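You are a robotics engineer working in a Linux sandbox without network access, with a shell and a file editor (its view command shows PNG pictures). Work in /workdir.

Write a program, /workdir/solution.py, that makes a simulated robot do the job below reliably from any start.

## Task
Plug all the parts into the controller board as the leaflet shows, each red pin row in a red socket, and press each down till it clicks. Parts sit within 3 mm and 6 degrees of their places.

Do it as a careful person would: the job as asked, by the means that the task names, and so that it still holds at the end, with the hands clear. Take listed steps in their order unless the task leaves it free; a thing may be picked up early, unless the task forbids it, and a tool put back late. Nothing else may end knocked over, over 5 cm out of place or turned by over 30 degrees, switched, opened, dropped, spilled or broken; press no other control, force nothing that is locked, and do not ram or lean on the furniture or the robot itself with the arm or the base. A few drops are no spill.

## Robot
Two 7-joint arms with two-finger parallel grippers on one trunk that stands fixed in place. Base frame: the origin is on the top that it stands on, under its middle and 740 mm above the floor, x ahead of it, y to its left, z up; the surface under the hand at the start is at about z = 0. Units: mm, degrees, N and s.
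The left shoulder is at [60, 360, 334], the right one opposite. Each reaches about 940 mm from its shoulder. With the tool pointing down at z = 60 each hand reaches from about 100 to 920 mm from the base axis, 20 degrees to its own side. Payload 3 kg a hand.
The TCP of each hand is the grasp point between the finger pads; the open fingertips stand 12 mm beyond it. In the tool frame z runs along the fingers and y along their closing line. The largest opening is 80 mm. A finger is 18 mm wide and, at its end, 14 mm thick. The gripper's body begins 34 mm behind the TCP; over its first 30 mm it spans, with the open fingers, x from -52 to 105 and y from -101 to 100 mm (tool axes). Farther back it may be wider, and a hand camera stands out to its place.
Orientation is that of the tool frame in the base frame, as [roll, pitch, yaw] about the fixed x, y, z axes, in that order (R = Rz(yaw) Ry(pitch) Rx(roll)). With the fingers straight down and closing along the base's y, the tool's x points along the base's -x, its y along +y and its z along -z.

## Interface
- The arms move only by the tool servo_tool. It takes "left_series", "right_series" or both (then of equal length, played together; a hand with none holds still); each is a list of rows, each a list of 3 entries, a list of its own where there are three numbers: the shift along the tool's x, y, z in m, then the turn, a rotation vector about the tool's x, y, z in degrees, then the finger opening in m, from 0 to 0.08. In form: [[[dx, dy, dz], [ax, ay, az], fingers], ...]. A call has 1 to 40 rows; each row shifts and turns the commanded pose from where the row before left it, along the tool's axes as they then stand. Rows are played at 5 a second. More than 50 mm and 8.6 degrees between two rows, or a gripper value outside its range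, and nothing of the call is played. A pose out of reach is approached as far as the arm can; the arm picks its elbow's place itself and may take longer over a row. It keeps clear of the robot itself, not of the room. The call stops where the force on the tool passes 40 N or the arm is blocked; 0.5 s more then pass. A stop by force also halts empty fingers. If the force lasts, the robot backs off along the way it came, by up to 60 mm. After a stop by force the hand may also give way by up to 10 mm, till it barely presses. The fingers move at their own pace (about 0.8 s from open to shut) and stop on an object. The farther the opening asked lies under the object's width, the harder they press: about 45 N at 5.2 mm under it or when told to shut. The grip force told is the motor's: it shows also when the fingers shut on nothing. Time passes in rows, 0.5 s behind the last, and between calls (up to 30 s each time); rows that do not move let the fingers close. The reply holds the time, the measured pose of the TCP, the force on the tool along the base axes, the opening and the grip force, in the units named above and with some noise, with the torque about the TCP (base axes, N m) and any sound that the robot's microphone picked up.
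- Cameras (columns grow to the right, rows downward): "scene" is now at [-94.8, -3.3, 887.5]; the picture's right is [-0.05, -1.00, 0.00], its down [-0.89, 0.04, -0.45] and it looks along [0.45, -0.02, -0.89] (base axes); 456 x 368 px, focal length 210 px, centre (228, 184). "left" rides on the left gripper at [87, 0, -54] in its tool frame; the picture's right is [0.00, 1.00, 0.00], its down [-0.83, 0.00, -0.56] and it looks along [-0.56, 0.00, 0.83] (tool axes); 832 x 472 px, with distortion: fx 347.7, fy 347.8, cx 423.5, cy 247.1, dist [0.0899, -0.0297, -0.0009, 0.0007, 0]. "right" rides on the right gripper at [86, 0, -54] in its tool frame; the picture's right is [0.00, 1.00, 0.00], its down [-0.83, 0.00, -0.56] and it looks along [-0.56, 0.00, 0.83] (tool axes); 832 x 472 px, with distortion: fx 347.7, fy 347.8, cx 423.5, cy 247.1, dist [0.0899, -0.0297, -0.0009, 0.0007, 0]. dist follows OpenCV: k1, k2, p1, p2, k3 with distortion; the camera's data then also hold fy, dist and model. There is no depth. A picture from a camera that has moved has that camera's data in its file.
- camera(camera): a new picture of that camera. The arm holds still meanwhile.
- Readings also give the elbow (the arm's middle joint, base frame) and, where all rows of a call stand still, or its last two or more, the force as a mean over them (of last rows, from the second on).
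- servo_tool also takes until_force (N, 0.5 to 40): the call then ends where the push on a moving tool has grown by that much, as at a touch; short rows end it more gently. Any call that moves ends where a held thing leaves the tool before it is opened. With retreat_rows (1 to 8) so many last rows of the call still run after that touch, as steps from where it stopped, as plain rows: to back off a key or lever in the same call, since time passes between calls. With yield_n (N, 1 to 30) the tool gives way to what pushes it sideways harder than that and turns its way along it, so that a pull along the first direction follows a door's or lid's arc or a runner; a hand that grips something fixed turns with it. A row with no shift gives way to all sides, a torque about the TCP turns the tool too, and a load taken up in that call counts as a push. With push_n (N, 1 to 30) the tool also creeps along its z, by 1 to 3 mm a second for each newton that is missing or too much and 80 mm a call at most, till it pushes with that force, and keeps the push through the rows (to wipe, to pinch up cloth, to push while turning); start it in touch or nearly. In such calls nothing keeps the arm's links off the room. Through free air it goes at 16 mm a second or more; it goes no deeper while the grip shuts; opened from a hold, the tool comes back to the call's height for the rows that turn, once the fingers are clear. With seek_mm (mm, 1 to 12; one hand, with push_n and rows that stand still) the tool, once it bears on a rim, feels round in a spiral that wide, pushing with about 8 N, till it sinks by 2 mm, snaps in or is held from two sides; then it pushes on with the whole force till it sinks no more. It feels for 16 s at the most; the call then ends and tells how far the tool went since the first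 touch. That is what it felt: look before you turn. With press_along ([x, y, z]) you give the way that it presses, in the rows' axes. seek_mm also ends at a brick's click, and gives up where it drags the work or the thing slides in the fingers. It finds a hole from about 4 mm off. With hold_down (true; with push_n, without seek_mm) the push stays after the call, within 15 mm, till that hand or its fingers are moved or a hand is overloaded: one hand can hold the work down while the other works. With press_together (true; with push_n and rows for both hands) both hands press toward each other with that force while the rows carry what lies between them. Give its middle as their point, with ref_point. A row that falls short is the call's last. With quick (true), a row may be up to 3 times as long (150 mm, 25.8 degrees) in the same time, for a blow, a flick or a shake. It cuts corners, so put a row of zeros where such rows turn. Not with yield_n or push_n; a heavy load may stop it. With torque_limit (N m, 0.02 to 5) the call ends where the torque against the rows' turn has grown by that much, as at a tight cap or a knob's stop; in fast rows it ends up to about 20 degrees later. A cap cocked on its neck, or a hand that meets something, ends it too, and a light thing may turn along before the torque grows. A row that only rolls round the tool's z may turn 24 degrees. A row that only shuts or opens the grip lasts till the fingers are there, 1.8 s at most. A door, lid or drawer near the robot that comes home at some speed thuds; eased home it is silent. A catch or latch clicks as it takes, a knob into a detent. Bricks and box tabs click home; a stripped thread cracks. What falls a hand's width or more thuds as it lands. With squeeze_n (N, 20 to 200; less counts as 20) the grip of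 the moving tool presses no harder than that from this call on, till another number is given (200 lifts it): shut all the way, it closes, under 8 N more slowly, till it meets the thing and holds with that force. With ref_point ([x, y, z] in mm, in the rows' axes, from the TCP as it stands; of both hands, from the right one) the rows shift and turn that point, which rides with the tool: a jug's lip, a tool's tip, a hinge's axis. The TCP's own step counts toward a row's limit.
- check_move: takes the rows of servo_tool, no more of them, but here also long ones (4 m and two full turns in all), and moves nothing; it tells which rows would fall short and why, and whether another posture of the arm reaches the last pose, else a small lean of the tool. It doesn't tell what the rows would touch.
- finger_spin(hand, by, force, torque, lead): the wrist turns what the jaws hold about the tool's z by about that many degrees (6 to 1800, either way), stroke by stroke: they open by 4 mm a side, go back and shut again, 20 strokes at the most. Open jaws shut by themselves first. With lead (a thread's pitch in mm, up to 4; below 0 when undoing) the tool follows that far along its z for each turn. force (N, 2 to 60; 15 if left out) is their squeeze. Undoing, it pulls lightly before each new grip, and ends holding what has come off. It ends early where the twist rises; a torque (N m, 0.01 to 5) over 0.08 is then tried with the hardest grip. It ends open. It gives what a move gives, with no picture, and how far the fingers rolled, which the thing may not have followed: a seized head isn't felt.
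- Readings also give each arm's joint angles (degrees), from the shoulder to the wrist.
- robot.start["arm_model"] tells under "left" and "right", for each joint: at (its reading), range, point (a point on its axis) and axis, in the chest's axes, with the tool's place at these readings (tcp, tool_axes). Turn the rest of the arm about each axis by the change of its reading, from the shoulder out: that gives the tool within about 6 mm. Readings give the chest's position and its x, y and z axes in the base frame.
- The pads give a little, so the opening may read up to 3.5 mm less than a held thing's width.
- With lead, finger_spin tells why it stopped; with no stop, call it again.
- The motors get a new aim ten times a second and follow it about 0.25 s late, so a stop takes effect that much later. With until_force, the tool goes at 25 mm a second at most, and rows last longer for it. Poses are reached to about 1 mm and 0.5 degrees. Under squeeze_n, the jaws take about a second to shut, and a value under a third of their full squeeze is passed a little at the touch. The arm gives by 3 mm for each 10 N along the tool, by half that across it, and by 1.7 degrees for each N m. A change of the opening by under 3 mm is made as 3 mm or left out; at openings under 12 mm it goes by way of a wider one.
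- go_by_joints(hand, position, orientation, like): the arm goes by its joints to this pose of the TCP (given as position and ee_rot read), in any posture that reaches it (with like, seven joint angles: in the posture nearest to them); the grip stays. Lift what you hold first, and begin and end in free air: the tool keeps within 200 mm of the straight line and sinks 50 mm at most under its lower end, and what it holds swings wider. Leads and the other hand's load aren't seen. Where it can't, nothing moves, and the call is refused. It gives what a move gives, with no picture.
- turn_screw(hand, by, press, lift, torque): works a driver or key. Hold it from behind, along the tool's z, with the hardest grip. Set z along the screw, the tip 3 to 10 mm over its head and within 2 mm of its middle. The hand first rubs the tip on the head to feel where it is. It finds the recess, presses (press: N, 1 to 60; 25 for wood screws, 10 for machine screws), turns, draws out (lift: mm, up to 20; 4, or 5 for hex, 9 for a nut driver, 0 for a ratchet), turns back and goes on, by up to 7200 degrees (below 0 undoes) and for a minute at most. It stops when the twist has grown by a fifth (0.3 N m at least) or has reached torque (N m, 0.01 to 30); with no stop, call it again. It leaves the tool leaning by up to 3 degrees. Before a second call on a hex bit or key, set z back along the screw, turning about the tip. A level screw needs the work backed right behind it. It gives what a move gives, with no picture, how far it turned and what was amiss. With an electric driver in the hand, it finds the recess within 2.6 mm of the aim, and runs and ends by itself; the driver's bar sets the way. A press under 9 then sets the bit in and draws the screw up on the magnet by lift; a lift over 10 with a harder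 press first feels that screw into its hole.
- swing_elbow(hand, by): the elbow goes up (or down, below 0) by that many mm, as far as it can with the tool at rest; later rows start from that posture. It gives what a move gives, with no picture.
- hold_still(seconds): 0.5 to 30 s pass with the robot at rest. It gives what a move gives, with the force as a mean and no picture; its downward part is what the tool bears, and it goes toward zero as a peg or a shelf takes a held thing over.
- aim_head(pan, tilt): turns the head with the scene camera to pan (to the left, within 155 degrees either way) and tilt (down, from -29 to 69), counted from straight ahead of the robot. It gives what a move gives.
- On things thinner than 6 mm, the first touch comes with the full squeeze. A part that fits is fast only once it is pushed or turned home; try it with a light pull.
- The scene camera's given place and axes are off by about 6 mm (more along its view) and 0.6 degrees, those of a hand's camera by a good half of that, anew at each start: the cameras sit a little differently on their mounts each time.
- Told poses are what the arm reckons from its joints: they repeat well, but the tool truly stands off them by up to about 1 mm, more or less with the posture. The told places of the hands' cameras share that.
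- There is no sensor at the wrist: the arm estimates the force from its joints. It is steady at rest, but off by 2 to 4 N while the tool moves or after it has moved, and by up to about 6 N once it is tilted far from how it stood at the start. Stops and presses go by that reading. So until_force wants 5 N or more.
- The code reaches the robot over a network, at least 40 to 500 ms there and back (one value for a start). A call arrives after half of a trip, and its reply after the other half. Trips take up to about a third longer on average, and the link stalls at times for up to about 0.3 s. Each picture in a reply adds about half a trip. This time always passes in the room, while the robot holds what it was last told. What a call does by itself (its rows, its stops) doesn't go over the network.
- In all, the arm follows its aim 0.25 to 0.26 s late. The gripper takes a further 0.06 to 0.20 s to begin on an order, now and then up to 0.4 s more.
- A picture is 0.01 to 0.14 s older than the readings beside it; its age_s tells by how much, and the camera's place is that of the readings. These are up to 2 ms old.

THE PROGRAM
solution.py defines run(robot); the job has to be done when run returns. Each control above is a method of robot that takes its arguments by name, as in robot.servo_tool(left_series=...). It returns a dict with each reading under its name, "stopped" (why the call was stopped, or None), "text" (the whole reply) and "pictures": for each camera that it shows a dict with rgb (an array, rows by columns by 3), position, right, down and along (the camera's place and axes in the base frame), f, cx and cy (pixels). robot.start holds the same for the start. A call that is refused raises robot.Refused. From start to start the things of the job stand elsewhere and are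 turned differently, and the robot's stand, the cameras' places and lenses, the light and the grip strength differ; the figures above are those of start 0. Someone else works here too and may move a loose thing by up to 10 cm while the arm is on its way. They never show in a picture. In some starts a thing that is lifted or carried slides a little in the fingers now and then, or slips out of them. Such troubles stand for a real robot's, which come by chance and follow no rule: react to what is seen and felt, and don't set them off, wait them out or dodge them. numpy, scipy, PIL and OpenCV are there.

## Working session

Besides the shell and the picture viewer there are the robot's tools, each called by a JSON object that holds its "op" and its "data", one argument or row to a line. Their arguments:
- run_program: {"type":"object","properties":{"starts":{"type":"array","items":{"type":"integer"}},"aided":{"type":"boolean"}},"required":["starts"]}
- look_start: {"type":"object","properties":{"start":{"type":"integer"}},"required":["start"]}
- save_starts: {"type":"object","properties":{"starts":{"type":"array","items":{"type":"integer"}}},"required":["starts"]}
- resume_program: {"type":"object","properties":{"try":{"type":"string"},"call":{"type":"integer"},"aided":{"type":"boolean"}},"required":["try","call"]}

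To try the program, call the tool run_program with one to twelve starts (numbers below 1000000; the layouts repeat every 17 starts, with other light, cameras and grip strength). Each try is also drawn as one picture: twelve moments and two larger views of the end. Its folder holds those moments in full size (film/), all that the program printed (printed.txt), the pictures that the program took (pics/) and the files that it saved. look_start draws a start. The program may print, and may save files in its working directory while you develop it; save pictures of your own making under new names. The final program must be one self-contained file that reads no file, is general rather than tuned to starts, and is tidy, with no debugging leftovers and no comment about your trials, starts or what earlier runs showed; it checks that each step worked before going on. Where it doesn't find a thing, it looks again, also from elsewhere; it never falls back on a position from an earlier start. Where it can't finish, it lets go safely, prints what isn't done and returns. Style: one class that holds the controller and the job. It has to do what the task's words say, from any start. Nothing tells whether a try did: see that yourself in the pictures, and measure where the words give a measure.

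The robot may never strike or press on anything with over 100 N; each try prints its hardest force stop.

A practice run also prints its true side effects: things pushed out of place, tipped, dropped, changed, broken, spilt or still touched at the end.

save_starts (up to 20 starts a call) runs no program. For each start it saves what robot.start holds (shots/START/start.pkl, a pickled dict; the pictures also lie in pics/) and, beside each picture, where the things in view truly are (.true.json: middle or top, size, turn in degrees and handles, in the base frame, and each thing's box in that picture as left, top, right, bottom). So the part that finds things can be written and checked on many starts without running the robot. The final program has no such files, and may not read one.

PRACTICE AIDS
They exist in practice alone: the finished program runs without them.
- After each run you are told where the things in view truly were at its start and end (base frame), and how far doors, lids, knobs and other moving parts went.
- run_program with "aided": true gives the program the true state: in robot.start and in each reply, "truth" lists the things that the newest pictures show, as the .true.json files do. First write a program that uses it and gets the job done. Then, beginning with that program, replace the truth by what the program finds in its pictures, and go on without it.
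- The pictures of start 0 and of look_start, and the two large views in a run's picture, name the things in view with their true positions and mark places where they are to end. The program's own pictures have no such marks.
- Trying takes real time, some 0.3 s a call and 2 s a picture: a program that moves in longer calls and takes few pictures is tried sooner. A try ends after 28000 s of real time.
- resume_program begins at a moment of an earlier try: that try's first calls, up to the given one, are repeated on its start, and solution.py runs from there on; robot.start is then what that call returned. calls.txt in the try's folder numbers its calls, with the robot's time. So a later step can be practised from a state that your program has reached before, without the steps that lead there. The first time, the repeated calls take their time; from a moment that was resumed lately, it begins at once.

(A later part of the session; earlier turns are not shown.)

```bash
cd /workdir && cat src/e_grips.py src/f_motion.py
```

```text
# ---------------------------------------------------------------------------------------------
# Choosing grips. Seven numbers make a grip: which pair of the part's faces, the angle of approach,
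# the fingertips' place on the face, the air on each side of it, and two angles of skew.
# ---------------------------------------------------------------------------------------------
HOPELESS = 11.0
GRIP_STEPS = np.array([0, 12, 2.5, 2.5, 1.5, 6, 6])


def faces(kind):
    """The pairs of opposite faces that the fingers can close on, from either side."""
    if kind.faces is None:
        spots, found = np.arange(80)[:, None] * [0.7548777, 0.5698403] % 1 * 2 - 1, []
        core = box(kind.shape.middle * UP, [*2 * kind.hull[:, 4, :2].min(0), kind.shape.size[2]])
        for axis, solid in enumerate([kind.hull[:kind.solid]] * 2 + [np.array([core] * kind.solid)]):
            half, across = solid[:, 4, axis], np.delete(np.eye(3), axis, 0)
            points = (solid[:, 3:4] + spots @ across * solid[:, 4:]).reshape(-1, 3)
            for k in np.nonzero((half < 35) & [(np.abs(half[:k] - half[k]) > 0.6).all() for k in range(len(half))])[0]:
                areas = 4 * solid[:, 4].prod(1) / half * (np.abs(half - half[k]) < 0.6)
                wider = np.array([placed(shift(z=1000 * (h < half[k] + 0.6)), b[None])[0] for h, b in zip(half, solid)])
                for y in (np.eye(3)[axis], -np.eye(3)[axis]):
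                    frame = pose(np.stack([np.cross(y, -across[1]), y, -across[1]], -1), solid[k, 3])
                    found.append((frame, 2 * half[k], np.abs(across @ solid[k, 4]), points,
                                  np.repeat(areas / len(spots), len(spots)), wider, axis == 2 and kind.pins))
        kind.faces = [np.array(column) for column in zip(*found)]
    return kind.faces


def crowding(gaps):
    """What it costs to leave only such gaps (mm)."""
    return 2 * np.logaddexp(0, (1.5 - gaps) / 0.35) + 0.8 * np.exp(-np.maximum(gaps, 0) / 3)


def swept(width, opening):
    """The room that a hand takes as it comes in open and then shuts."""
    coming = hand_boxes(opening)
    return np.concatenate([coming[..., :6, :, :], placed(shift(z=-17), coming[..., :2, :, :]),
                           hand_boxes(width)[..., :4, :, :], swollen(coming[..., 6:, :, :], 1)], -3)


def grips_of(kind, numbers):
    """Grips (n, 7) as poses of the tool in the part's frame, with a cost for how poorly they hold."""
    frame, width, _, points, areas, wider, on_pins = (column[numbers[:, 0].astype(int)] for column in faces(kind))
    _, lean, across, along, air, skew_x, skew_z = numbers.T
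    reach = shift(across, 0, along) @ pose(turn("y", lean)) @ shift(z=-TIP)
    skew = shift(z=TIP) @ pose(turn("x", skew_x) @ turn("z", skew_z)) @ shift(z=-TIP)
    grips = Record(tool=frame @ reach, coming=frame @ reach @ skew,
                   width=width, opening=np.clip(width + 2 * air, 15, 80),
                   rough=2.5 * on_pins + (np.hypot(skew_x, skew_z) / 14) ** 2)
    x, _, z = np.moveaxis(carry(inverse(grips.tool), points), -1, 0)
    slant = (width / 2 * np.sin(np.radians(np.abs(skew_x))))[:, None]
    touch = areas * np.clip((np.minimum(9 - np.abs(x), 8.75 - slant - np.abs(z - 3.25)) - 0.6) / 1.6, 0, 1) + 1e-5
    mean = lambda values: (values * touch).sum(1) / touch.sum(1)
    grips.touch = np.einsum("np,npk->nk", touch, points) / touch.sum(1, keepdims=True)
    grips.wobble = 1 / (mean(x * x + z * z) - mean(x) ** 2 - mean(z) ** 2 + 0.3)
    grips.boxes = swept(width, grips.opening)
    grips.cost = (8 / touch.sum(1) + 1.5 * grips.wobble + grips.rough / 3 + (air / 16) ** 2
                  + crowding(box_gaps(placed(grips.tool, grips.boxes[:, 8:10]), wider, 6).min(1))
                  + crowding(box_gaps(placed(grips.coming, np.delete(grips.boxes, np.s_[8:12], 1)),
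                                      kind.hull, 6).min(1) - 1))
    return grips


def some_of(grips, index):
    return Record(**{name: np.asarray(values)[index] for name, values in vars(grips).items()})


def bundled(grips):
    return Record(**{name: np.array([vars(grip)[name] for grip in grips]) for name in vars(grips[0])})


def hindrance(tools, grips, cost, obstacles):
    """A cost plus that of the obstacles round the tools. Callers raise these a little, as floors may be close."""
    hopeful = cost + grips.cost < 3 * HOPELESS
    boxes = placed(tools[hopeful], grips.boxes[hopeful])
    cost[hopeful] += crowding(box_gaps(boxes, obstacles, 7).min(-1))
    return cost + 1000 * ~hopeful


def firm(grips):
    """The cost of grips for anything more than putting a part somewhere else."""
    return grips.rough + grips.rough ** 3


def picking(T, obstacles, columns):
    """The cost of grips for lifting a part that lies at T, with the wrist well away from the arms' columns."""
    def cost(grips):
        tools = shift(z=2) @ T @ grips.coming
        room = np.linalg.norm(carry(tools, [-210 * UP])[..., :2] - columns, axis=-1).min(1)
        strain = (angle(tools[:, :3, 2], -UP) / 36) ** 4 + (np.maximum(240 - room, 0) / 45) ** 2
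        return hindrance(tools, grips, strain, obstacles)
    return cost


def seating(seats, obstacles):
    """The cost of grips for pressing a part into the best of its seats."""
    def cost(grips):
        tilt, lever = angle(grips.tool[:, :3, 2], -UP), np.linalg.norm(grips.touch[:, :2], axis=1)
        strain = (tilt / 22) ** 2 + (tilt / 28) ** 4 + (lever / 6) ** 2 + 4 * grips.wobble + firm(grips)
        return np.min([hindrance(seat @ grips.tool, grips, strain.copy(), obstacles)
                       for seat in shift(z=1.4) @ seats], 0)
    return cost


def passing(first, second):
    """The cost of having both grips on a part at once."""
    return crowding(box_gaps(placed(first.tool, first.boxes), placed(second.tool, second.boxes), 8).min(-1) - 0.8)


def own_cost(kind, numbers, costs):
    grips = grips_of(kind, numbers)
    return grips, grips.cost + sum(cost(grips) for cost in costs)


def fair_grips(kind, costs, random):
    """A few hundred grips of all sorts that the list of costs allows."""
    face = random.integers(len(faces(kind)[0]), size=4000)
    place = random.uniform(-1, 1, (len(face), 2)) * np.minimum(faces(kind)[2][face] + 4, (14, 99))
    skews = random.uniform(-1, 1, (len(face), 2)) * (15, 45) * (random.random((len(face), 1)) < 0.4)
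    air = random.uniform(3, 6, len(face)) + np.abs(skews[:, 1]) / 10
    numbers = np.column_stack([face, random.uniform(-180, 180, len(face)), place, air, skews])
    for k in range(12):
        cost = own_cost(kind, numbers, costs)[1]
        numbers, cost = numbers[np.argsort(cost)], np.sort(cost)
        keep = cost < max(cost[0] + 4, cost[40])
        if k > 1 and (cost[0] < 5 or cost[0] > 100 or k == 11):
            return random.permutation(numbers[keep])[:500] if cost[0] < 1.5 * HOPELESS else None
        for f in np.unique(numbers[:, 0]):
            keep[np.nonzero((numbers[:, 0] == f) & (cost < cost[0] + 100))[0][:8]] = True
        numbers = random.permutation(numbers[keep])[:500]
        steps = random.normal(size=(1500, 7)) * GRIP_STEPS * 1.3 * (random.random((1500, 7)) < 0.4)
        numbers = np.vstack([numbers, random.choice(numbers, len(steps)) + steps])


def plan_grips(kind, demands, random, held=None):
    """Chains of grips, each passed on to the next and each judged by its list of costs; the best come first."""
    def chain_cost(chains):
        grips, costs = zip(*(own_cost(kind, chains[:, k], costs) for k, costs in enumerate(demands)))
        links = [held] * (held is not None) + list(grips)
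        return sum(costs) + sum(passing(a, b) for a, b in zip(links, links[1:]))

    columns = [fair_grips(kind, costs, random) for costs in demands]
    if any(column is None for column in columns):
        return []
    chains = np.stack([random.choice(column, 1500 * len(demands)) for column in columns], 1)
    chains = chains[np.argsort(chain_cost(chains))]
    styles = np.unique(np.round(chains[..., :2] / [1, 90]).reshape(len(chains), -1), axis=0, return_index=True)[1]
    chains, rounds = chains[np.sort(styles)[:30]], 8 + 6 * len(demands)
    for k in range(rounds):
        steps = random.normal(size=(len(chains), 20) + chains.shape[1:]) * GRIP_STEPS * 0.13 ** (k / rounds)
        trials = chains[:, None] + steps * (random.random(steps.shape) < 0.5 / len(demands) ** 0.7)
        trials[:, 0], trials[:, 1::2, :, 5:] = chains, chains[:, None, :, 5:] * 0.7
        costs = chain_cost(trials.reshape((-1,) + chains.shape[1:])).reshape(trials.shape[:2])
        order = np.argsort(costs.min(1))[:max(28 - 2 * k, 12)]
        chains, costs = trials[order, costs.argmin(1)[order]], costs.min(1)[order]
    return [Record(cost=cost, grips=[some_of(grips_of(kind, chain), k) for k in range(len(chain))])
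            for chain, cost in zip(chains, costs) if cost < HOPELESS]
HANDS = ("left", "right")
OTHER = {"left": "right", "right": "left"}
SIDE = {"left": 1, "right": -1}


class Assembler:
    """Drives the two arms and plugs the kit's parts into the controller board."""

    def __init__(self, robot):
        self.robot = robot
        self.reading = robot.start
        self.arms = {hand: read_arm(robot.start, hand) for hand in HANDS}
        self.stand, self.barred = stand_boxes(self.arms, 70, 18), stand_boxes(self.arms, 102, 40)
        self.aim = {hand: self.tool(hand) for hand in HANDS}
        self.asked = {hand: robot.start[hand + "_width"] for hand in HANDS}
        self.held = dict.fromkeys(HANDS)
        self.lens = {hand: read_lens(robot.start["pictures"][hand]) for hand in HANDS}
        self.mount = {hand: inverse(self.tool(hand)) @ told_pose(robot.start["pictures"][hand]) for hand in HANDS}
        self.board = self.mat = self.leaflet = None
        self.clutter = np.zeros((0, 5, 3))
        self.parts, self.empty = [], []
        self.clicks = 0
        self.random = np.random.default_rng(0)

    # ----- readings and plain moves -----

    def tool(self, hand):
        rot = Rotation.from_euler("xyz", self.reading[hand + "_ee_rot"], degrees=True).as_matrix()
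        return pose(rot, self.reading[hand + "_position"])

    def joints(self, hand):
        return np.array(self.reading[hand + "_joint angles"], float)

    def width(self, hand):
        return self.reading[hand + "_width"]

    def force(self, hand):
        return np.array(self.reading[hand + "_force"], float)

    def listen(self, reply):
        self.clicks += bool(re.search(r"heard:.*(snap|click)", reply["text"]))
        return reply

    def moved(self, hand, reply, goal):
        """Take in the reply to a move; tells whether the tool got to the goal, give or take its load."""
        self.reading = self.listen(reply)
        slack = 5 + 0.4 * np.linalg.norm(self.force(hand))
        arrived = not reply["stopped"] and apart(self.tool(hand), goal)[0] < slack
        self.aim[hand] = goal if arrived else self.tool(hand)
        need("left the tool" not in (reply["stopped"] or ""), "it slips out of the fingers")
        return arrived

    def glide(self, hand, *stations, pace=25.0, rest=0, **options):
        """Lead the tool in straight lines through the poses; tells whether it got there."""
        rows, here, fingers = [], self.aim[hand], float(np.clip(self.asked[hand], 0, 80)) / 1000
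        for there in stations:
            way, spin = there[:3, 3] - here[:3, 3], untwist(inverse(here) @ there)[3:]
            count = int(max(np.linalg.norm(way) / pace, np.degrees(np.linalg.norm(spin)) / 7)) + 1
            for _ in range(count):
                step = here[:3, :3].T @ way / count
                here = here @ twist(np.r_[step, spin / count])
                rows.append(([(step / 1000).tolist(), np.degrees(spin / count).tolist(), fingers], here))
        rows += [([[0, 0, 0], [0, 0, 0], fingers], here)] * rest
        for first in range(0, len(rows), 40):
            series, poses = zip(*rows[first:first + 40])
            if not self.moved(hand, self.robot.servo_tool(**{hand + "_series": list(series)}, **options), poses[-1]):
                return False
        return True

    def fingers(self, hand, opening):
        self.asked[hand] = opening
        self.glide(hand, rest=1)

    def swing(self, hand, q):
        """Move by the joints to a posture; where the robot declines, in shorter moves."""
        goal = arm_shape(self.arms[hand], q[None])[0][0]
        try:
            reply = self.robot.go_by_joints(
                hand=hand, position=goal[:3, 3].tolist(), like=q.tolist(),
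                orientation=Rotation.from_matrix(goal[:3, :3]).as_euler("xyz", degrees=True).tolist())
        except self.robot.Refused:
            if np.abs(q - self.joints(hand)).max() < 20:
                return self.glide(hand, goal, pace=15)
            way = np.linspace(self.joints(hand), q, 4)[1:]
            return all(self.swing(hand, p) and np.abs(p - self.joints(hand))[3:].max() < 12 for p in way)
        return self.moved(hand, reply, goal)

    # ----- room to move -----

    def load(self, hand, opening=None):
        """The boxes that ride with a tool, in its frame."""
        boxes = hand_boxes(self.width(hand) if opening is None else opening)
        part = self.held[hand]
        return boxes if part is None else np.vstack([boxes, placed(part.grip, part.kind.hull)])

    def spacing(self, hand, q, load, other):
        """The gap (mm) that each of the postures q (n, 7) leaves to the other arm in its posture `other`."""
        tools, balls = arm_shape(self.arms[hand], q)
        other_tool, other_balls = arm_shape(self.arms[OTHER[hand]], other[None])
        boxes, other_boxes = placed(tools, load), placed(other_tool, self.load(OTHER[hand]))
        spans = np.linalg.norm(balls[:, :, None] - other_balls[:, None], axis=-1) - ARM_RADII
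        gaps = [spans, point_gaps(balls, other_boxes), point_gaps(other_balls, boxes)]
        links = np.min([(gap.min(-1) - ARM_RADII).min(-1) for gap in gaps], 0)
        return np.minimum(links - 12, box_gaps(boxes, other_boxes, 50).min(-1))

    def room(self, hand, q, load, scenery, other=None):
        """The least gap that each of the postures leaves; the other arm is at rest unless told otherwise."""
        tools, balls = arm_shape(self.arms[hand], q)
        boxes = placed(tools, load)
        own = [0, 1, 2, 3, 6, 7]
        gaps = [box_gaps(boxes, np.vstack([scenery, self.barred])),
                (point_gaps(balls[:, 2:], scenery).min(-1) - ARM_RADII[2:]) / 2,
                point_gaps(balls[:, 8:], self.stand).min(-1) - ARM_RADII[8:],
                point_gaps(balls[:, own], boxes).min(-1) - ARM_RADII[own]]
        other = self.rest_posture(OTHER[hand]) if other is None else other
        return np.min([gap.min(-1) for gap in gaps] + [self.spacing(hand, q, load, other)], 0)

    def postures(self, hand, tools, load, scenery, gap, other=None):
        """The best posture for each tool pose, and its cost (infinite where there is none)."""
        arm = self.arms[hand]
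        q, index = solve_arm(arm, tools)
        cost = awkwardness(arm, q) + np.abs(q - self.joints(hand)).max(-1) / 45
        best, least = np.zeros((len(tools), 7)), np.full(len(tools), np.inf)
        for _ in range(4):
            order = np.lexsort((cost, index))
            tried = order[np.unique(index[order], return_index=True)[1]]
            tried = tried[np.isfinite(cost[tried])]
            if not len(tried):
                break
            free = self.room(hand, q[tried], load, scenery, other) >= gap
            best[index[tried[free]]], least[index[tried[free]]] = q[tried[free]], cost[tried[free]]
            last = np.zeros((len(tools), 7))
            last[index[tried]] = q[tried]
            cost[np.isfinite(least[index]) | (np.abs(q - last[index]).max(-1) < 15)] = np.inf
        return best, least

    def route(self, hand, goal):
        """Postures to pass on the way to the goal, so that each swing between them is clear."""
        arm, load, scenery = self.arms[hand], self.load(hand), self.scenery()
        start, other = self.joints(hand), self.joints(OTHER[hand])

        def clear(a, b):
            share = np.linspace(0, 1, int(np.abs(b - a).max() / 2) + 4)[:, None]
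            q = a + share * (b - a)
            at = arm_shape(arm, q)[0][:, :3, 3]
            if (np.linalg.norm(at - at[0] - share * (at[-1] - at[0]), axis=1).max() > 170
                    or at[:, 2].min() < min(at[0, 2], at[-1, 2]) - 40):
                return False
            gaps = self.room(hand, q, load, scenery, other)
            ends = np.linalg.norm(at - at[[0, -1], None], axis=-1) * 0.15 + gaps[[0, -1], None] - 2
            return (gaps >= np.minimum(ends.min(0), 14)).all()

        if clear(start, goal):
            return [goal]
        nodes = [start, goal]
        for end in (start, goal):
            T = arm_shape(arm, end[None])[0][0]
            for away in (shift(z=60) @ T, shift(z=150) @ T, shift(-40, 0, 260) @ T, T @ shift(z=-70),
                         shift(0, 120 * SIDE[hand], 80) @ T):
                path = follow(arm, end, away)
                nodes += [] if path is None else [path[-1]]
            nodes.append(np.r_[self.rest_posture(hand)[:6], end[6]])
        nodes.append((start + goal) / 2)
        blocked, passed = set(), set()
        for attempt in range(3):
            q = np.array(nodes)
            free = self.room(hand, q, load, scenery, other) > 5
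            free[:2] = True
            times = np.abs(q[:, None] - q).max(-1) / 45 + 1.2
            while True:
                graph = times * (free[:, None] & free)
                for a, b in blocked:
                    graph[a, b] = graph[b, a] = 0
                before = dijkstra(graph, indices=0, return_predecessors=True)[1]
                if before[1] < 0 or len(blocked) > 120 * (attempt + 1):
                    break
                chain = [1]
                while chain[0]:
                    chain.insert(0, before[chain[0]])
                for leg in zip(chain, chain[1:]):
                    if leg not in passed:
                        (passed if clear(*q[list(leg)]) else blocked).add(leg)
                        if leg in blocked:
                            break
                else:
                    return list(q[chain[1:]])
            share = self.random.random((25, 1))
            extra = start + share * (goal - start) + self.random.normal(0, 25, (25, 7)) - [0, 20, 0, 0, 0, 0, 0]
            nodes += list(np.clip(extra, arm.range[:, 0] + 12, arm.range[:, 1] - 12))
        return None

    def rest_posture(self, hand):
        """Drawn up and back over the arm's own side, with the wrist's roll left as it is."""
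        walls = NOTHING.boxes if self.mat is None else placed(self.mat, FENCES[1:])
        outward = np.clip((point_gaps(self.arms[hand].shoulder[None], walls).min() - 165) / 6, 0, 12)
        return np.array([-outward, -45, 0, 125, 0, 85, self.joints(hand)[6].clip(-170, 90)])

    def travel(self, hand, goal, other_stays=False):
        """Take the arm to a posture, after sending the other arm out of the way if need be."""
        other = OTHER[hand]
        if np.abs(goal - self.joints(hand)).max() < 0.3:
            return True
        for attempt in range(int(other_stays), 3):
            fits = attempt or self.spacing(hand, goal[None], self.load(hand), self.joints(other))[0] > 40
            way = self.route(hand, goal) if fits else None
            if way is not None and all(self.swing(hand, q) for q in way):
                return True
            if attempt == 0:
                self.travel(other, self.rest_posture(other), other_stays=True)
            elif attempt == 1 and self.tool(hand)[2, 3] < 200:
                self.glide(hand, shift(z=70) @ self.aim[hand], pace=5, until_force=12)
        return False

    def stances(self, hand, starts, ends, load):
        """Postures at the tool poses `starts` from which it can go straight on to `ends`, and their costs."""
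        arm, scenery = self.arms[hand], self.scenery()
        q, cost = self.postures(hand, starts, load, scenery, 4)
        for k in np.nonzero(np.isfinite(cost))[0]:
            path = follow(arm, q[k], ends[k])
            free = path is not None and self.room(hand, path[-1:], PALM[-1:], scenery)[0] > 3
            cost[k] = cost[k] + awkwardness(arm, path[-1]) if free else np.inf
        return q, cost
```

```bash
cd /workdir && cat src/g_look.py src/h_stock.py
```

```text
    # ----- looking -----

    def ground(self, without=None):
        """The boxes that a loose part can lie on."""
        return np.vstack([placed(self.mat, np.vstack([TABLE.boxes, TRAY.boxes])), placed(self.board, BOARD_HULL),
                          *[placed(part.pose, part.kind.hull) for part in self.lying(without) if part.step]])

    def lying(self, without=None):
        """The parts that are in no hand."""
        return [part for part in self.parts if part.pose is not None and part is not without]

    def loose(self, without=None):
        return [part for part in self.lying(without) if part.step is None]

    def seats(self, step):
        """The poses in which a step's part sits in the board."""
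        kind, x, y = step
        return self.board @ shift(x, y, SEAT) @ kind.twins[:1 if kind is KNOB else 2]

    def move_board(self, T):
        """Take a new pose for the board and for the parts in it."""
        for part in self.parts:
            if part.step:
                part.pose = T @ inverse(self.board) @ part.pose
        self.board = T

    def scenery(self, without=None):
        """The boxes that the arms have to keep off."""
        if self.mat is None:
            return UNKNOWN_ROOM
        return np.vstack([self.ground(without), placed(self.mat, FENCES), placed(self.leaflet, LEAFLET),
                          self.clutter, *[placed(part.pose, part.kind.hull) for part in self.loose(without)]])

    def around(self, without=None, board=True):
        """What is known to be in the pictures, as one shape."""
        things = [(self.mat, TABLE), (self.mat, TRAY),
                  (np.eye(4), shaped(np.vstack([placed(self.leaflet, swollen(LEAFLET, 3)), self.clutter])))]
        things += [(part.pose, shaped(swollen(part.kind.hull, 1))) for part in self.lying(without)]
        things += [(self.tool(hand) @ part.grip, shaped(swollen(part.kind.hull, 1)))
                   for hand, part in self.held.items() if part not in (None, without)]
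        return joined(*things, *[(self.board, BOARD)] * board)

    def look(self, hand):
        """A picture from a hand's camera, with the parts of the robot that may hide things in it."""
        self.glide(hand, rest=1)
        picture = self.listen(self.robot.camera(camera=hand))["pictures"][hand]
        other, tool = OTHER[hand], self.tool(hand)
        balls = arm_shape(self.arms[other], self.joints(other)[None])[1][0]
        robot = np.vstack([placed(tool, swollen(hand_boxes(self.width(hand) + 2.5)[:6], 1)),
                           placed(self.tool(other), swollen(hand_boxes(self.width(other) + 2.5), 1.5)),
                           [box(ball, [1.8 * radius] * 3) for ball, radius in zip(balls, ARM_RADII)],
                           swollen(self.stand, 6)])
        return Record(lens=self.lens[hand], image=picture["rgb"].astype(np.float32) / 255, hand=hand,
                      pose=tool @ self.mount[hand], robot=shaped(robot))

    def look_from(self, hands, target, ways, costs):
        """A picture of a point, or None, by the cheapest of the ways: heading, downward pitch, roll, distance."""
        rot = turn("z", ways[:, 0]) @ turn("y", np.minimum(ways[:, 1], 90) - 90) @ LOOKING_DOWN @ turn("z", ways[:, 2])
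        cameras, offers = pose(rot, target - rot[..., 2] * ways[:, 3:]), []
        for hand in hands:
            busy = self.held[OTHER[hand]] is not None
            q, cost = self.postures(hand, cameras @ inverse(self.mount[hand]), self.load(hand), self.scenery(), 12,
                                    self.joints(OTHER[hand]) if busy else None)
            offers += [(cost[k] + costs[k], hand, q[k], busy) for k in np.argsort(cost + costs)[:2]]
        for cost, hand, q, busy in sorted(offers, key=lambda offer: offer[0]):
            if cost < 25 and self.travel(hand, q, other_stays=busy):
                return self.look(hand)
        return None

    def look_at(self, hand, target, distance, heading, pitch, leeway=20):
        """Take the camera to where it looks at a point along about this heading and downward pitch."""
        ways = grid(np.arange(-leeway, leeway + 1, 20), (0, 10, 20), (-30, 0, 30), (0, 25, 60))
        return self.look_from([hand], target, ways + [heading, pitch, 0, distance],
                              np.abs(ways) @ [0.6 / leeway ** 0.7, 0.12, 0.05, 0.1])

    def close_views(self, spot):
        """Two pictures of a spot from different sides."""
        ways = grid(np.arange(0, 360, 40) + self.random.uniform(0, 40), (58, 76), range(0, 360, 45), (170, 240))
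        costs, views = (ways[:, 1] - 58) / 15 + (ways[:, 3] - 170) / 15, []
        for _ in range(2):
            view = self.look_from(HANDS, spot, ways, costs)
            if view:
                views.append(view)
                along = (turn("z", ways[:, 0]) @ turn("y", ways[:, 1]))[..., 0]
                costs = costs + np.maximum(42 - angle(along, view.pose[:3, 2]), 0) / 4
        return views

    # ----- getting to know the work place -----

    def find_kit(self, views):
        """Find the mat with the board on it, and the leaflet behind it, in pictures from high up."""
        shape = joined((np.eye(4), TRAY), (np.eye(4), shaped(BOARD.boxes[:2], BOARD.colour[:2])))
        patches = [whole_picture(view, TABLE) for view in views]
        places = grid(range(180, 600, 30), range(-360, 361, 30), range(-170, 0, 10))
        T = pose(turn("z", places[:, 2]), places * [1, 1, 0])
        T = climb(shape, patches, T[np.argsort(-rate(shape, patches, T, 12))[:6]], (15, 15, 0), (0, 0, 4),
                  (8, 8, 4, 4, 2, 2, 2))[0]
        if judge(shape, patches, T).mean < 0.8:
            return False
        self.mat = T
        self.move_board(T)
        self.find_leaflet(views)
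        return True

    def find_leaflet(self, views):
        """Find the line behind the mat where the bare table ends and the leaflet begins."""
        places = grid(range(-150, 151, 20), range(134, 330, 8), range(-16, 17, 4))
        T = self.mat @ pose(turn("z", places[:, 2]), places * [1, 1, 0])
        patches = [whole_picture(view, joined((self.mat, TABLE), (self.mat, TRAY))) for view in views]
        T = T[np.argsort(-rate(LEAFLET_FOOT, patches, T, 4))[:6]]
        self.leaflet = climb(LEAFLET_FOOT, patches, T, (8, 5, 0), (0, 0, 2), (3, 3, 1.5, 1.5, 1, 1))[0]

    def sight_board(self, view, turns=(0,)):
        """The pose of the bare board as one picture shows it, or None."""
        patches = cuts([view], corners(placed(self.board, BOARD.boxes)), 20, self.around(board=False))
        found = []
        for T in self.board @ pose(turn("z", np.array(turns))):
            T = climb(BOARD, patches, np.array([T] * 3), (5, 5, 3), (0.2, 0.2, 1), (3, 3, 1.5, 1.5, 0.7, 0.7))[0]
            found.append(judge(BOARD, patches, align(BOARD, patches, T, 50, 50, smears=(2, 2, 1, 1, 0.5, 0.5, 0, 0))))
        found = max(found, key=lambda one: one.score)
        return found.pose if found.mean > 1.2 and found.seen > 0.5 else None

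    def sight_pads(self, views, mount, opening):
        """Where the camera sees the point between its hand's open pads, given about how it is mounted."""
        shape, hidden = finger_pads(opening), placed(shift(y=opening / 2), PAD_COVERS)
        hidden = shaped(np.vstack([hidden, placed(HALF_TURNS[1], hidden)]))
        patches = [cut(Record(lens=view.lens, image=view.image, pose=mount, robot=hidden), corners(shape.boxes), 6,
                       NOTHING) for view in views]
        return (inverse(mount) @ align(shape, patches, np.eye(4), 20, 1e-3, smears=(3, 2, 2, 1, 1, 0.5, 0, 0)))[:3, 3]

    def calibrate(self, hand):
        """Learn how a camera truly sits on its hand, from the board and the hand's own pads."""
        views, cameras, boards = [], [], []
        for heading, pitch in ((0, 75), (-90, 55), (-170, 75), (-45, 65), (45, 70)):
            view = self.look_at(hand, carry(self.board, PCB * UP), 230, heading * SIDE[hand], pitch)
            board = view and self.sight_board(view, (0,) if boards else (0, 180))
            if board is not None:
                self.move_board(upright(board))
                views.append(view)
                cameras.append(view.pose)
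                boards.append(inverse(view.pose) @ board @ shift(z=PCB))
            if len(views) == 3:
                break
        else:
            return []
        board_at = lambda x: self.board @ twist([*x[6:9], 0, 0, x[9]])

        def misfit(x, pads):
            error = twist(x[:6])
            off = untwist(inverse(board_at(x) @ shift(z=PCB)) @ np.array(cameras) @ error @ np.array(boards))
            return np.r_[(off / np.repeat([0.5, 0.002], 3)).ravel(), x[:6] / np.repeat([3, 0.006], 3),
                         board_at(x)[2, 3] / 2, carry(self.mount[hand] @ error, pads).ravel() / 0.3]

        x = least_squares(misfit, np.zeros(10), loss="soft_l1", x_scale="jac", args=(np.zeros((0, 3)),)).x
        pads = self.sight_pads(views, self.mount[hand] @ twist(x[:6]), self.width(hand))
        x = least_squares(misfit, x, loss="soft_l1", x_scale="jac", args=(pads,)).x
        self.move_board(board_at(x))
        for camera in (self.mount[hand], *[view.pose for view in views]):
            camera[:] = camera @ twist(x[:6])
        return views

    def survey(self, hand, places):
        """Pictures straight down on places given in the mat's frame."""
        views = [self.look_at(hand, carry(self.mat, (x, y, MAT)), 280, heading, 85, 40) for x, y, heading in places]
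        return [view for view in views if view]

    def get_bearings(self, jitter=0):
        """Find the kit, calibrate the cameras on it, and take pictures of all that lies round it."""
        for hand in HANDS:
            self.asked[hand] = 80
            self.glide(hand, shift(z=max(350 - self.tool(hand)[2, 3], 1)) @ self.tool(hand))
        overviews = []
        for x, y in ((330, 190), (430, 260), (260, 130)):
            overviews += [self.look_at(hand, np.array([x, y * SIDE[hand], 0]), 480, 0, 85) for hand in HANDS]
            if self.find_kit([view for view in overviews if view]):
                break
        else:
            return []
        near, wide, boards = [], [], []
        for hand in HANDS:
            self.travel(OTHER[hand], self.rest_posture(OTHER[hand]))
            views, side = self.calibrate(hand), SIDE[hand]
            if not views:
                return []
            boards.append(self.board)
            near += views
            wide += self.survey(hand, [(-250 * side, -90, -60 * side), (-230 * side, 90, 0)]
                                + self.random.normal(0, jitter, (2, 3)))
        self.move_board(boards[0] @ twist(untwist(inverse(boards[0]) @ boards[1]) / 2))
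        self.mat = self.board @ pose(turn("z", 180 * (self.board[1, 0] * self.mat[1, 0] < 0)))
        patches = [whole_picture(view, shaped(placed(self.board, BOARD.boxes[:2]))) for view in wide]
        self.mat = align(TRAY, patches, self.mat, (20, 20, 0.01), (0.01, 0.01, 10), smears=(2, 1, 1, 0))
        self.find_leaflet(wide)
        return near + wide
    # ----- finding the parts -----

    def missing(self):
        """The kinds of which fewer parts are known than the leaflet asks for, once for each lacking part."""
        return [kind for kind in KINDS for _ in range(sum(step[0] is kind for step in STEPS)
                                                      - sum(part.kind is kind for part in self.parts))]

    def top_view(self, views):
        """Points a little over the ground, 2 mm apart, and how much each colour stands out there."""
        xs, ys = np.arange(-540, 541, 2), np.arange(-320, 321, 2)
        points = carry(self.mat, grid(xs, ys, [0]))
        on_mat = (np.abs(grid(xs, ys)) < TRAY.size[:2] / 2).all(1)
        floors = np.vstack([placed(self.mat, TRAY.boxes), placed(self.board, swollen(BOARD.boxes[1:2], 3))])
        points[on_mat, 2] = in_lots(lambda lot: floor_heights(lot, floors), points[on_mat, :2], 9000).clip(0)
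        points[:, 2] += 7
        total, weights, around = np.zeros((len(COLOUR), len(points)), np.float32), 1e-6, self.around()
        for view in views:
            patch = whole_picture(view, around)
            v, u, seen = sighted(patch, points)
            weight = seen * (200 / np.linalg.norm(points - view.pose[:3, 3], axis=1)).astype(np.float32) ** 2
            total += np.maximum(evidence(patch, range(len(COLOUR)))[:, v, u], 0) * weight
            weights = weights + weight
        taken = np.vstack([swollen(np.vstack([self.stand, self.clutter]), 12), placed(self.leaflet, swollen(LEAFLET, 3))])
        total *= in_lots(lambda lot: point_gaps(lot, taken).min(1), points, 2000) > 2
        colours = (total / weights).reshape(-1, len(xs), len(ys))
        thick = cv2.morphologyEx(colours.max(0), cv2.MORPH_OPEN, np.ones((3, 3), np.uint8))
        return points.reshape(len(xs), len(ys), 3), np.minimum(colours, thick)

    def note_clutter(self, points, colours):
        """Whatever stands out and is broader than any part is something to keep off."""
        foreign = (blur(colours[COLOUR["foreign"]], 1) > 1.8).astype(np.uint8)
        disc = cv2.getStructuringElement(cv2.MORPH_ELLIPSE, (27, 27))
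        broad = cv2.morphologyEx(foreign, cv2.MORPH_OPEN, disc)
        for _ in range(15):
            broad = cv2.dilate(broad, None) & foreign
        cells = points[5::10, 5::10][blur(broad.astype(np.float32), 3)[5::10, 5::10] > 0.3]
        self.clutter = np.array([box((x, y, 20), (26, 26, 40), self.mat[:3, :3]) for x, y, _ in cells]).reshape(-1, 5, 3)

    def patches_at(self, views, spot, kind, without=None, count=3):
        """The clearest few pictures of the place where a part may be."""
        room, around, found = corners(box(spot, [0.8 * np.linalg.norm(kind.shape.size)] * 3)), self.around(without), []
        for view in sorted(views, key=lambda view: np.linalg.norm(view.pose[:3, 3] - spot)):
            patch = cut(view, room, 3, around) if len(found) < count else None
            if patch and sighted(patch, spot + 4 * UP + grid((-6, 0, 6), (-6, 0, 6), [0]))[2].mean() > 0.6:
                found.append(patch)
        return found

    def likely_spots(self, points, colours, share):
        """Pairs of a missing kind and a cell where its colours stand out; the kinds may share their cells."""
        heats, spots = {}, []
        for kind in [kind for kind in KINDS if kind in self.missing()]:
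            heat = blur(colours[kind.shape.palette].max(0) + colours[kind.shape.colour[0]], kind.shape.size.max() / 10)
            for spot in [spot for other, spot in self.empty if other is kind]:
                heat[np.linalg.norm(points[..., :2] - spot[:2], axis=-1) < 10] = 0
            for _ in range(self.missing().count(kind) + 2):
                peak = np.unravel_index(heat.argmax(), heat.shape)
                spots += [(kind, peak)] if heat[peak] > 0.4 else []
                heat[np.linalg.norm(points - points[peak], axis=-1) < 0.8 * kind.shape.size.max()] = 0
            heats[kind] = heat
        for _, peak in spots[:] if share else ():
            for kind, heat in heats.items():
                spots += [(kind, peak)] if heat[peak] > 0.4 else []
                heat[np.linalg.norm(points - points[peak], axis=-1) < 12] = 0
        return spots

    def take_stock(self, views, first=False):
        """Add the missing parts that the pictures show, the surest first."""
        tried = {}
        for least, spill in ((22, 0.35), (14, 0.7), (9, 1.5)):
            if not self.missing():
                break
            points, colours = self.top_view(views)
            if first and not tried:
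                self.note_clutter(points, colours)
                points, colours = self.top_view(views)
            spots = self.likely_spots(points, colours, share=len(self.missing()) < 6)
            for kind, peak in spots:
                if (kind, peak) not in tried:
                    patches = self.patches_at(views, points[peak], kind)
                    tried[kind, peak] = patches and search(kind, patches, points[peak], self.ground())
            offers = [(kind, tried[kind, peak]) for kind, peak in spots if tried[kind, peak]]
            for kind, found in sorted(offers, key=lambda offer: -offer[1].edges - offer[1].score / 60):
                others = np.vstack([NOTHING.boxes, *[placed(part.pose, part.kind.hull) for part in self.lying()]])
                if (kind in self.missing() and found.edges > least and found.spill < min(spill, found.mean + 0.4)
                        and box_gaps(placed(found.pose, kind.hull), others).min() > -2):
                    self.parts.append(Record(kind=kind, pose=alike(kind, found.pose, self.board), lead=0.0,
                                             grip=None, hold=None, step=None, clicked=False, tries=0))

    def forget(self, part, spot):
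        """Give up where a part was thought to be, and look for it round that spot."""
        covered = [other for other in self.loose() if np.linalg.norm(other.pose[:2, 3] - spot[:2]) < 50]
        self.parts = [other for other in self.parts if other is not part and other not in covered]
        hand, (x, y, _) = HANDS[int(spot[1] < 0)], carry(inverse(self.mat), spot)
        self.take_stock(self.survey(hand, [(x + 45 * way, y.clip(-110, 90), 40 * (way - SIDE[hand])) for way in (-1, 1)]))

    def inspect(self, part):
        """Measure a loose part from close by; tells whether it is where it was thought to be."""
        kind, spot = part.kind, middle_of(part.kind, part.pose)
        patches = self.patches_at(self.close_views(spot), spot, kind, part)
        found = patches and search(kind, patches, spot, self.ground(), [part.pose])
        if not (found and found.edges > 10.5 and found.share > 0.2 and found.mean > found.spill - 0.9):
            self.empty += [(kind, spot)] * (part.tries == 0)
            self.forget(part, spot)
            return False
        part.pose, part.lead = grounded(kind, alike(kind, found.pose, part.pose), self.ground()), found.lead
        return True

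    def start_afresh(self):
        """Look the whole work place over again, from other places, for all parts that are not plugged in."""
        views = self.get_bearings(jitter=25)
        if views:
            self.parts = [part for part in self.parts if part.step]
            self.take_stock(views)

    def locate(self, kind):
        """A loose part of a kind, measured just now."""
        self.empty = []
        for _ in range(4):
            parts = sorted([part for part in self.loose() if part.kind is kind], key=lambda part: part.tries)
            if not parts:
                self.start_afresh()
            elif self.inspect(parts[0]):
                return parts[0]
        raise Setback("it is nowhere to be seen")

    def measure(self, part, views, T, doubt, slip=None):
        """Fit a part that should be at T. It may also have slipped, if that explains the pictures better."""
        kind = part.kind
        patches = cuts(views, corners(placed(T, kind.hull)), 14, self.around(part))
        need(patches, "it is out of sight")
        found = refine(kind, patches, T, doubt, part.lead)
        if slip:
            starts = climb(kind.shape, patches, np.array([T] * 4), *slip[:2], (1, 0.7, 0.5, 0.3), *slip[2:])
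            slipped = max((refine(kind, patches, start, slip, part.lead, T)
                           for start in distinct(kind, np.array([T, *starts]), 1.5, 5, 3)), key=lambda one: one.edges)
            found = slipped if slipped.edges > 1.04 * found.edges + 0.2 else found
        found.pose, found.patches = alike(kind, found.pose, T), patches
        return found
```

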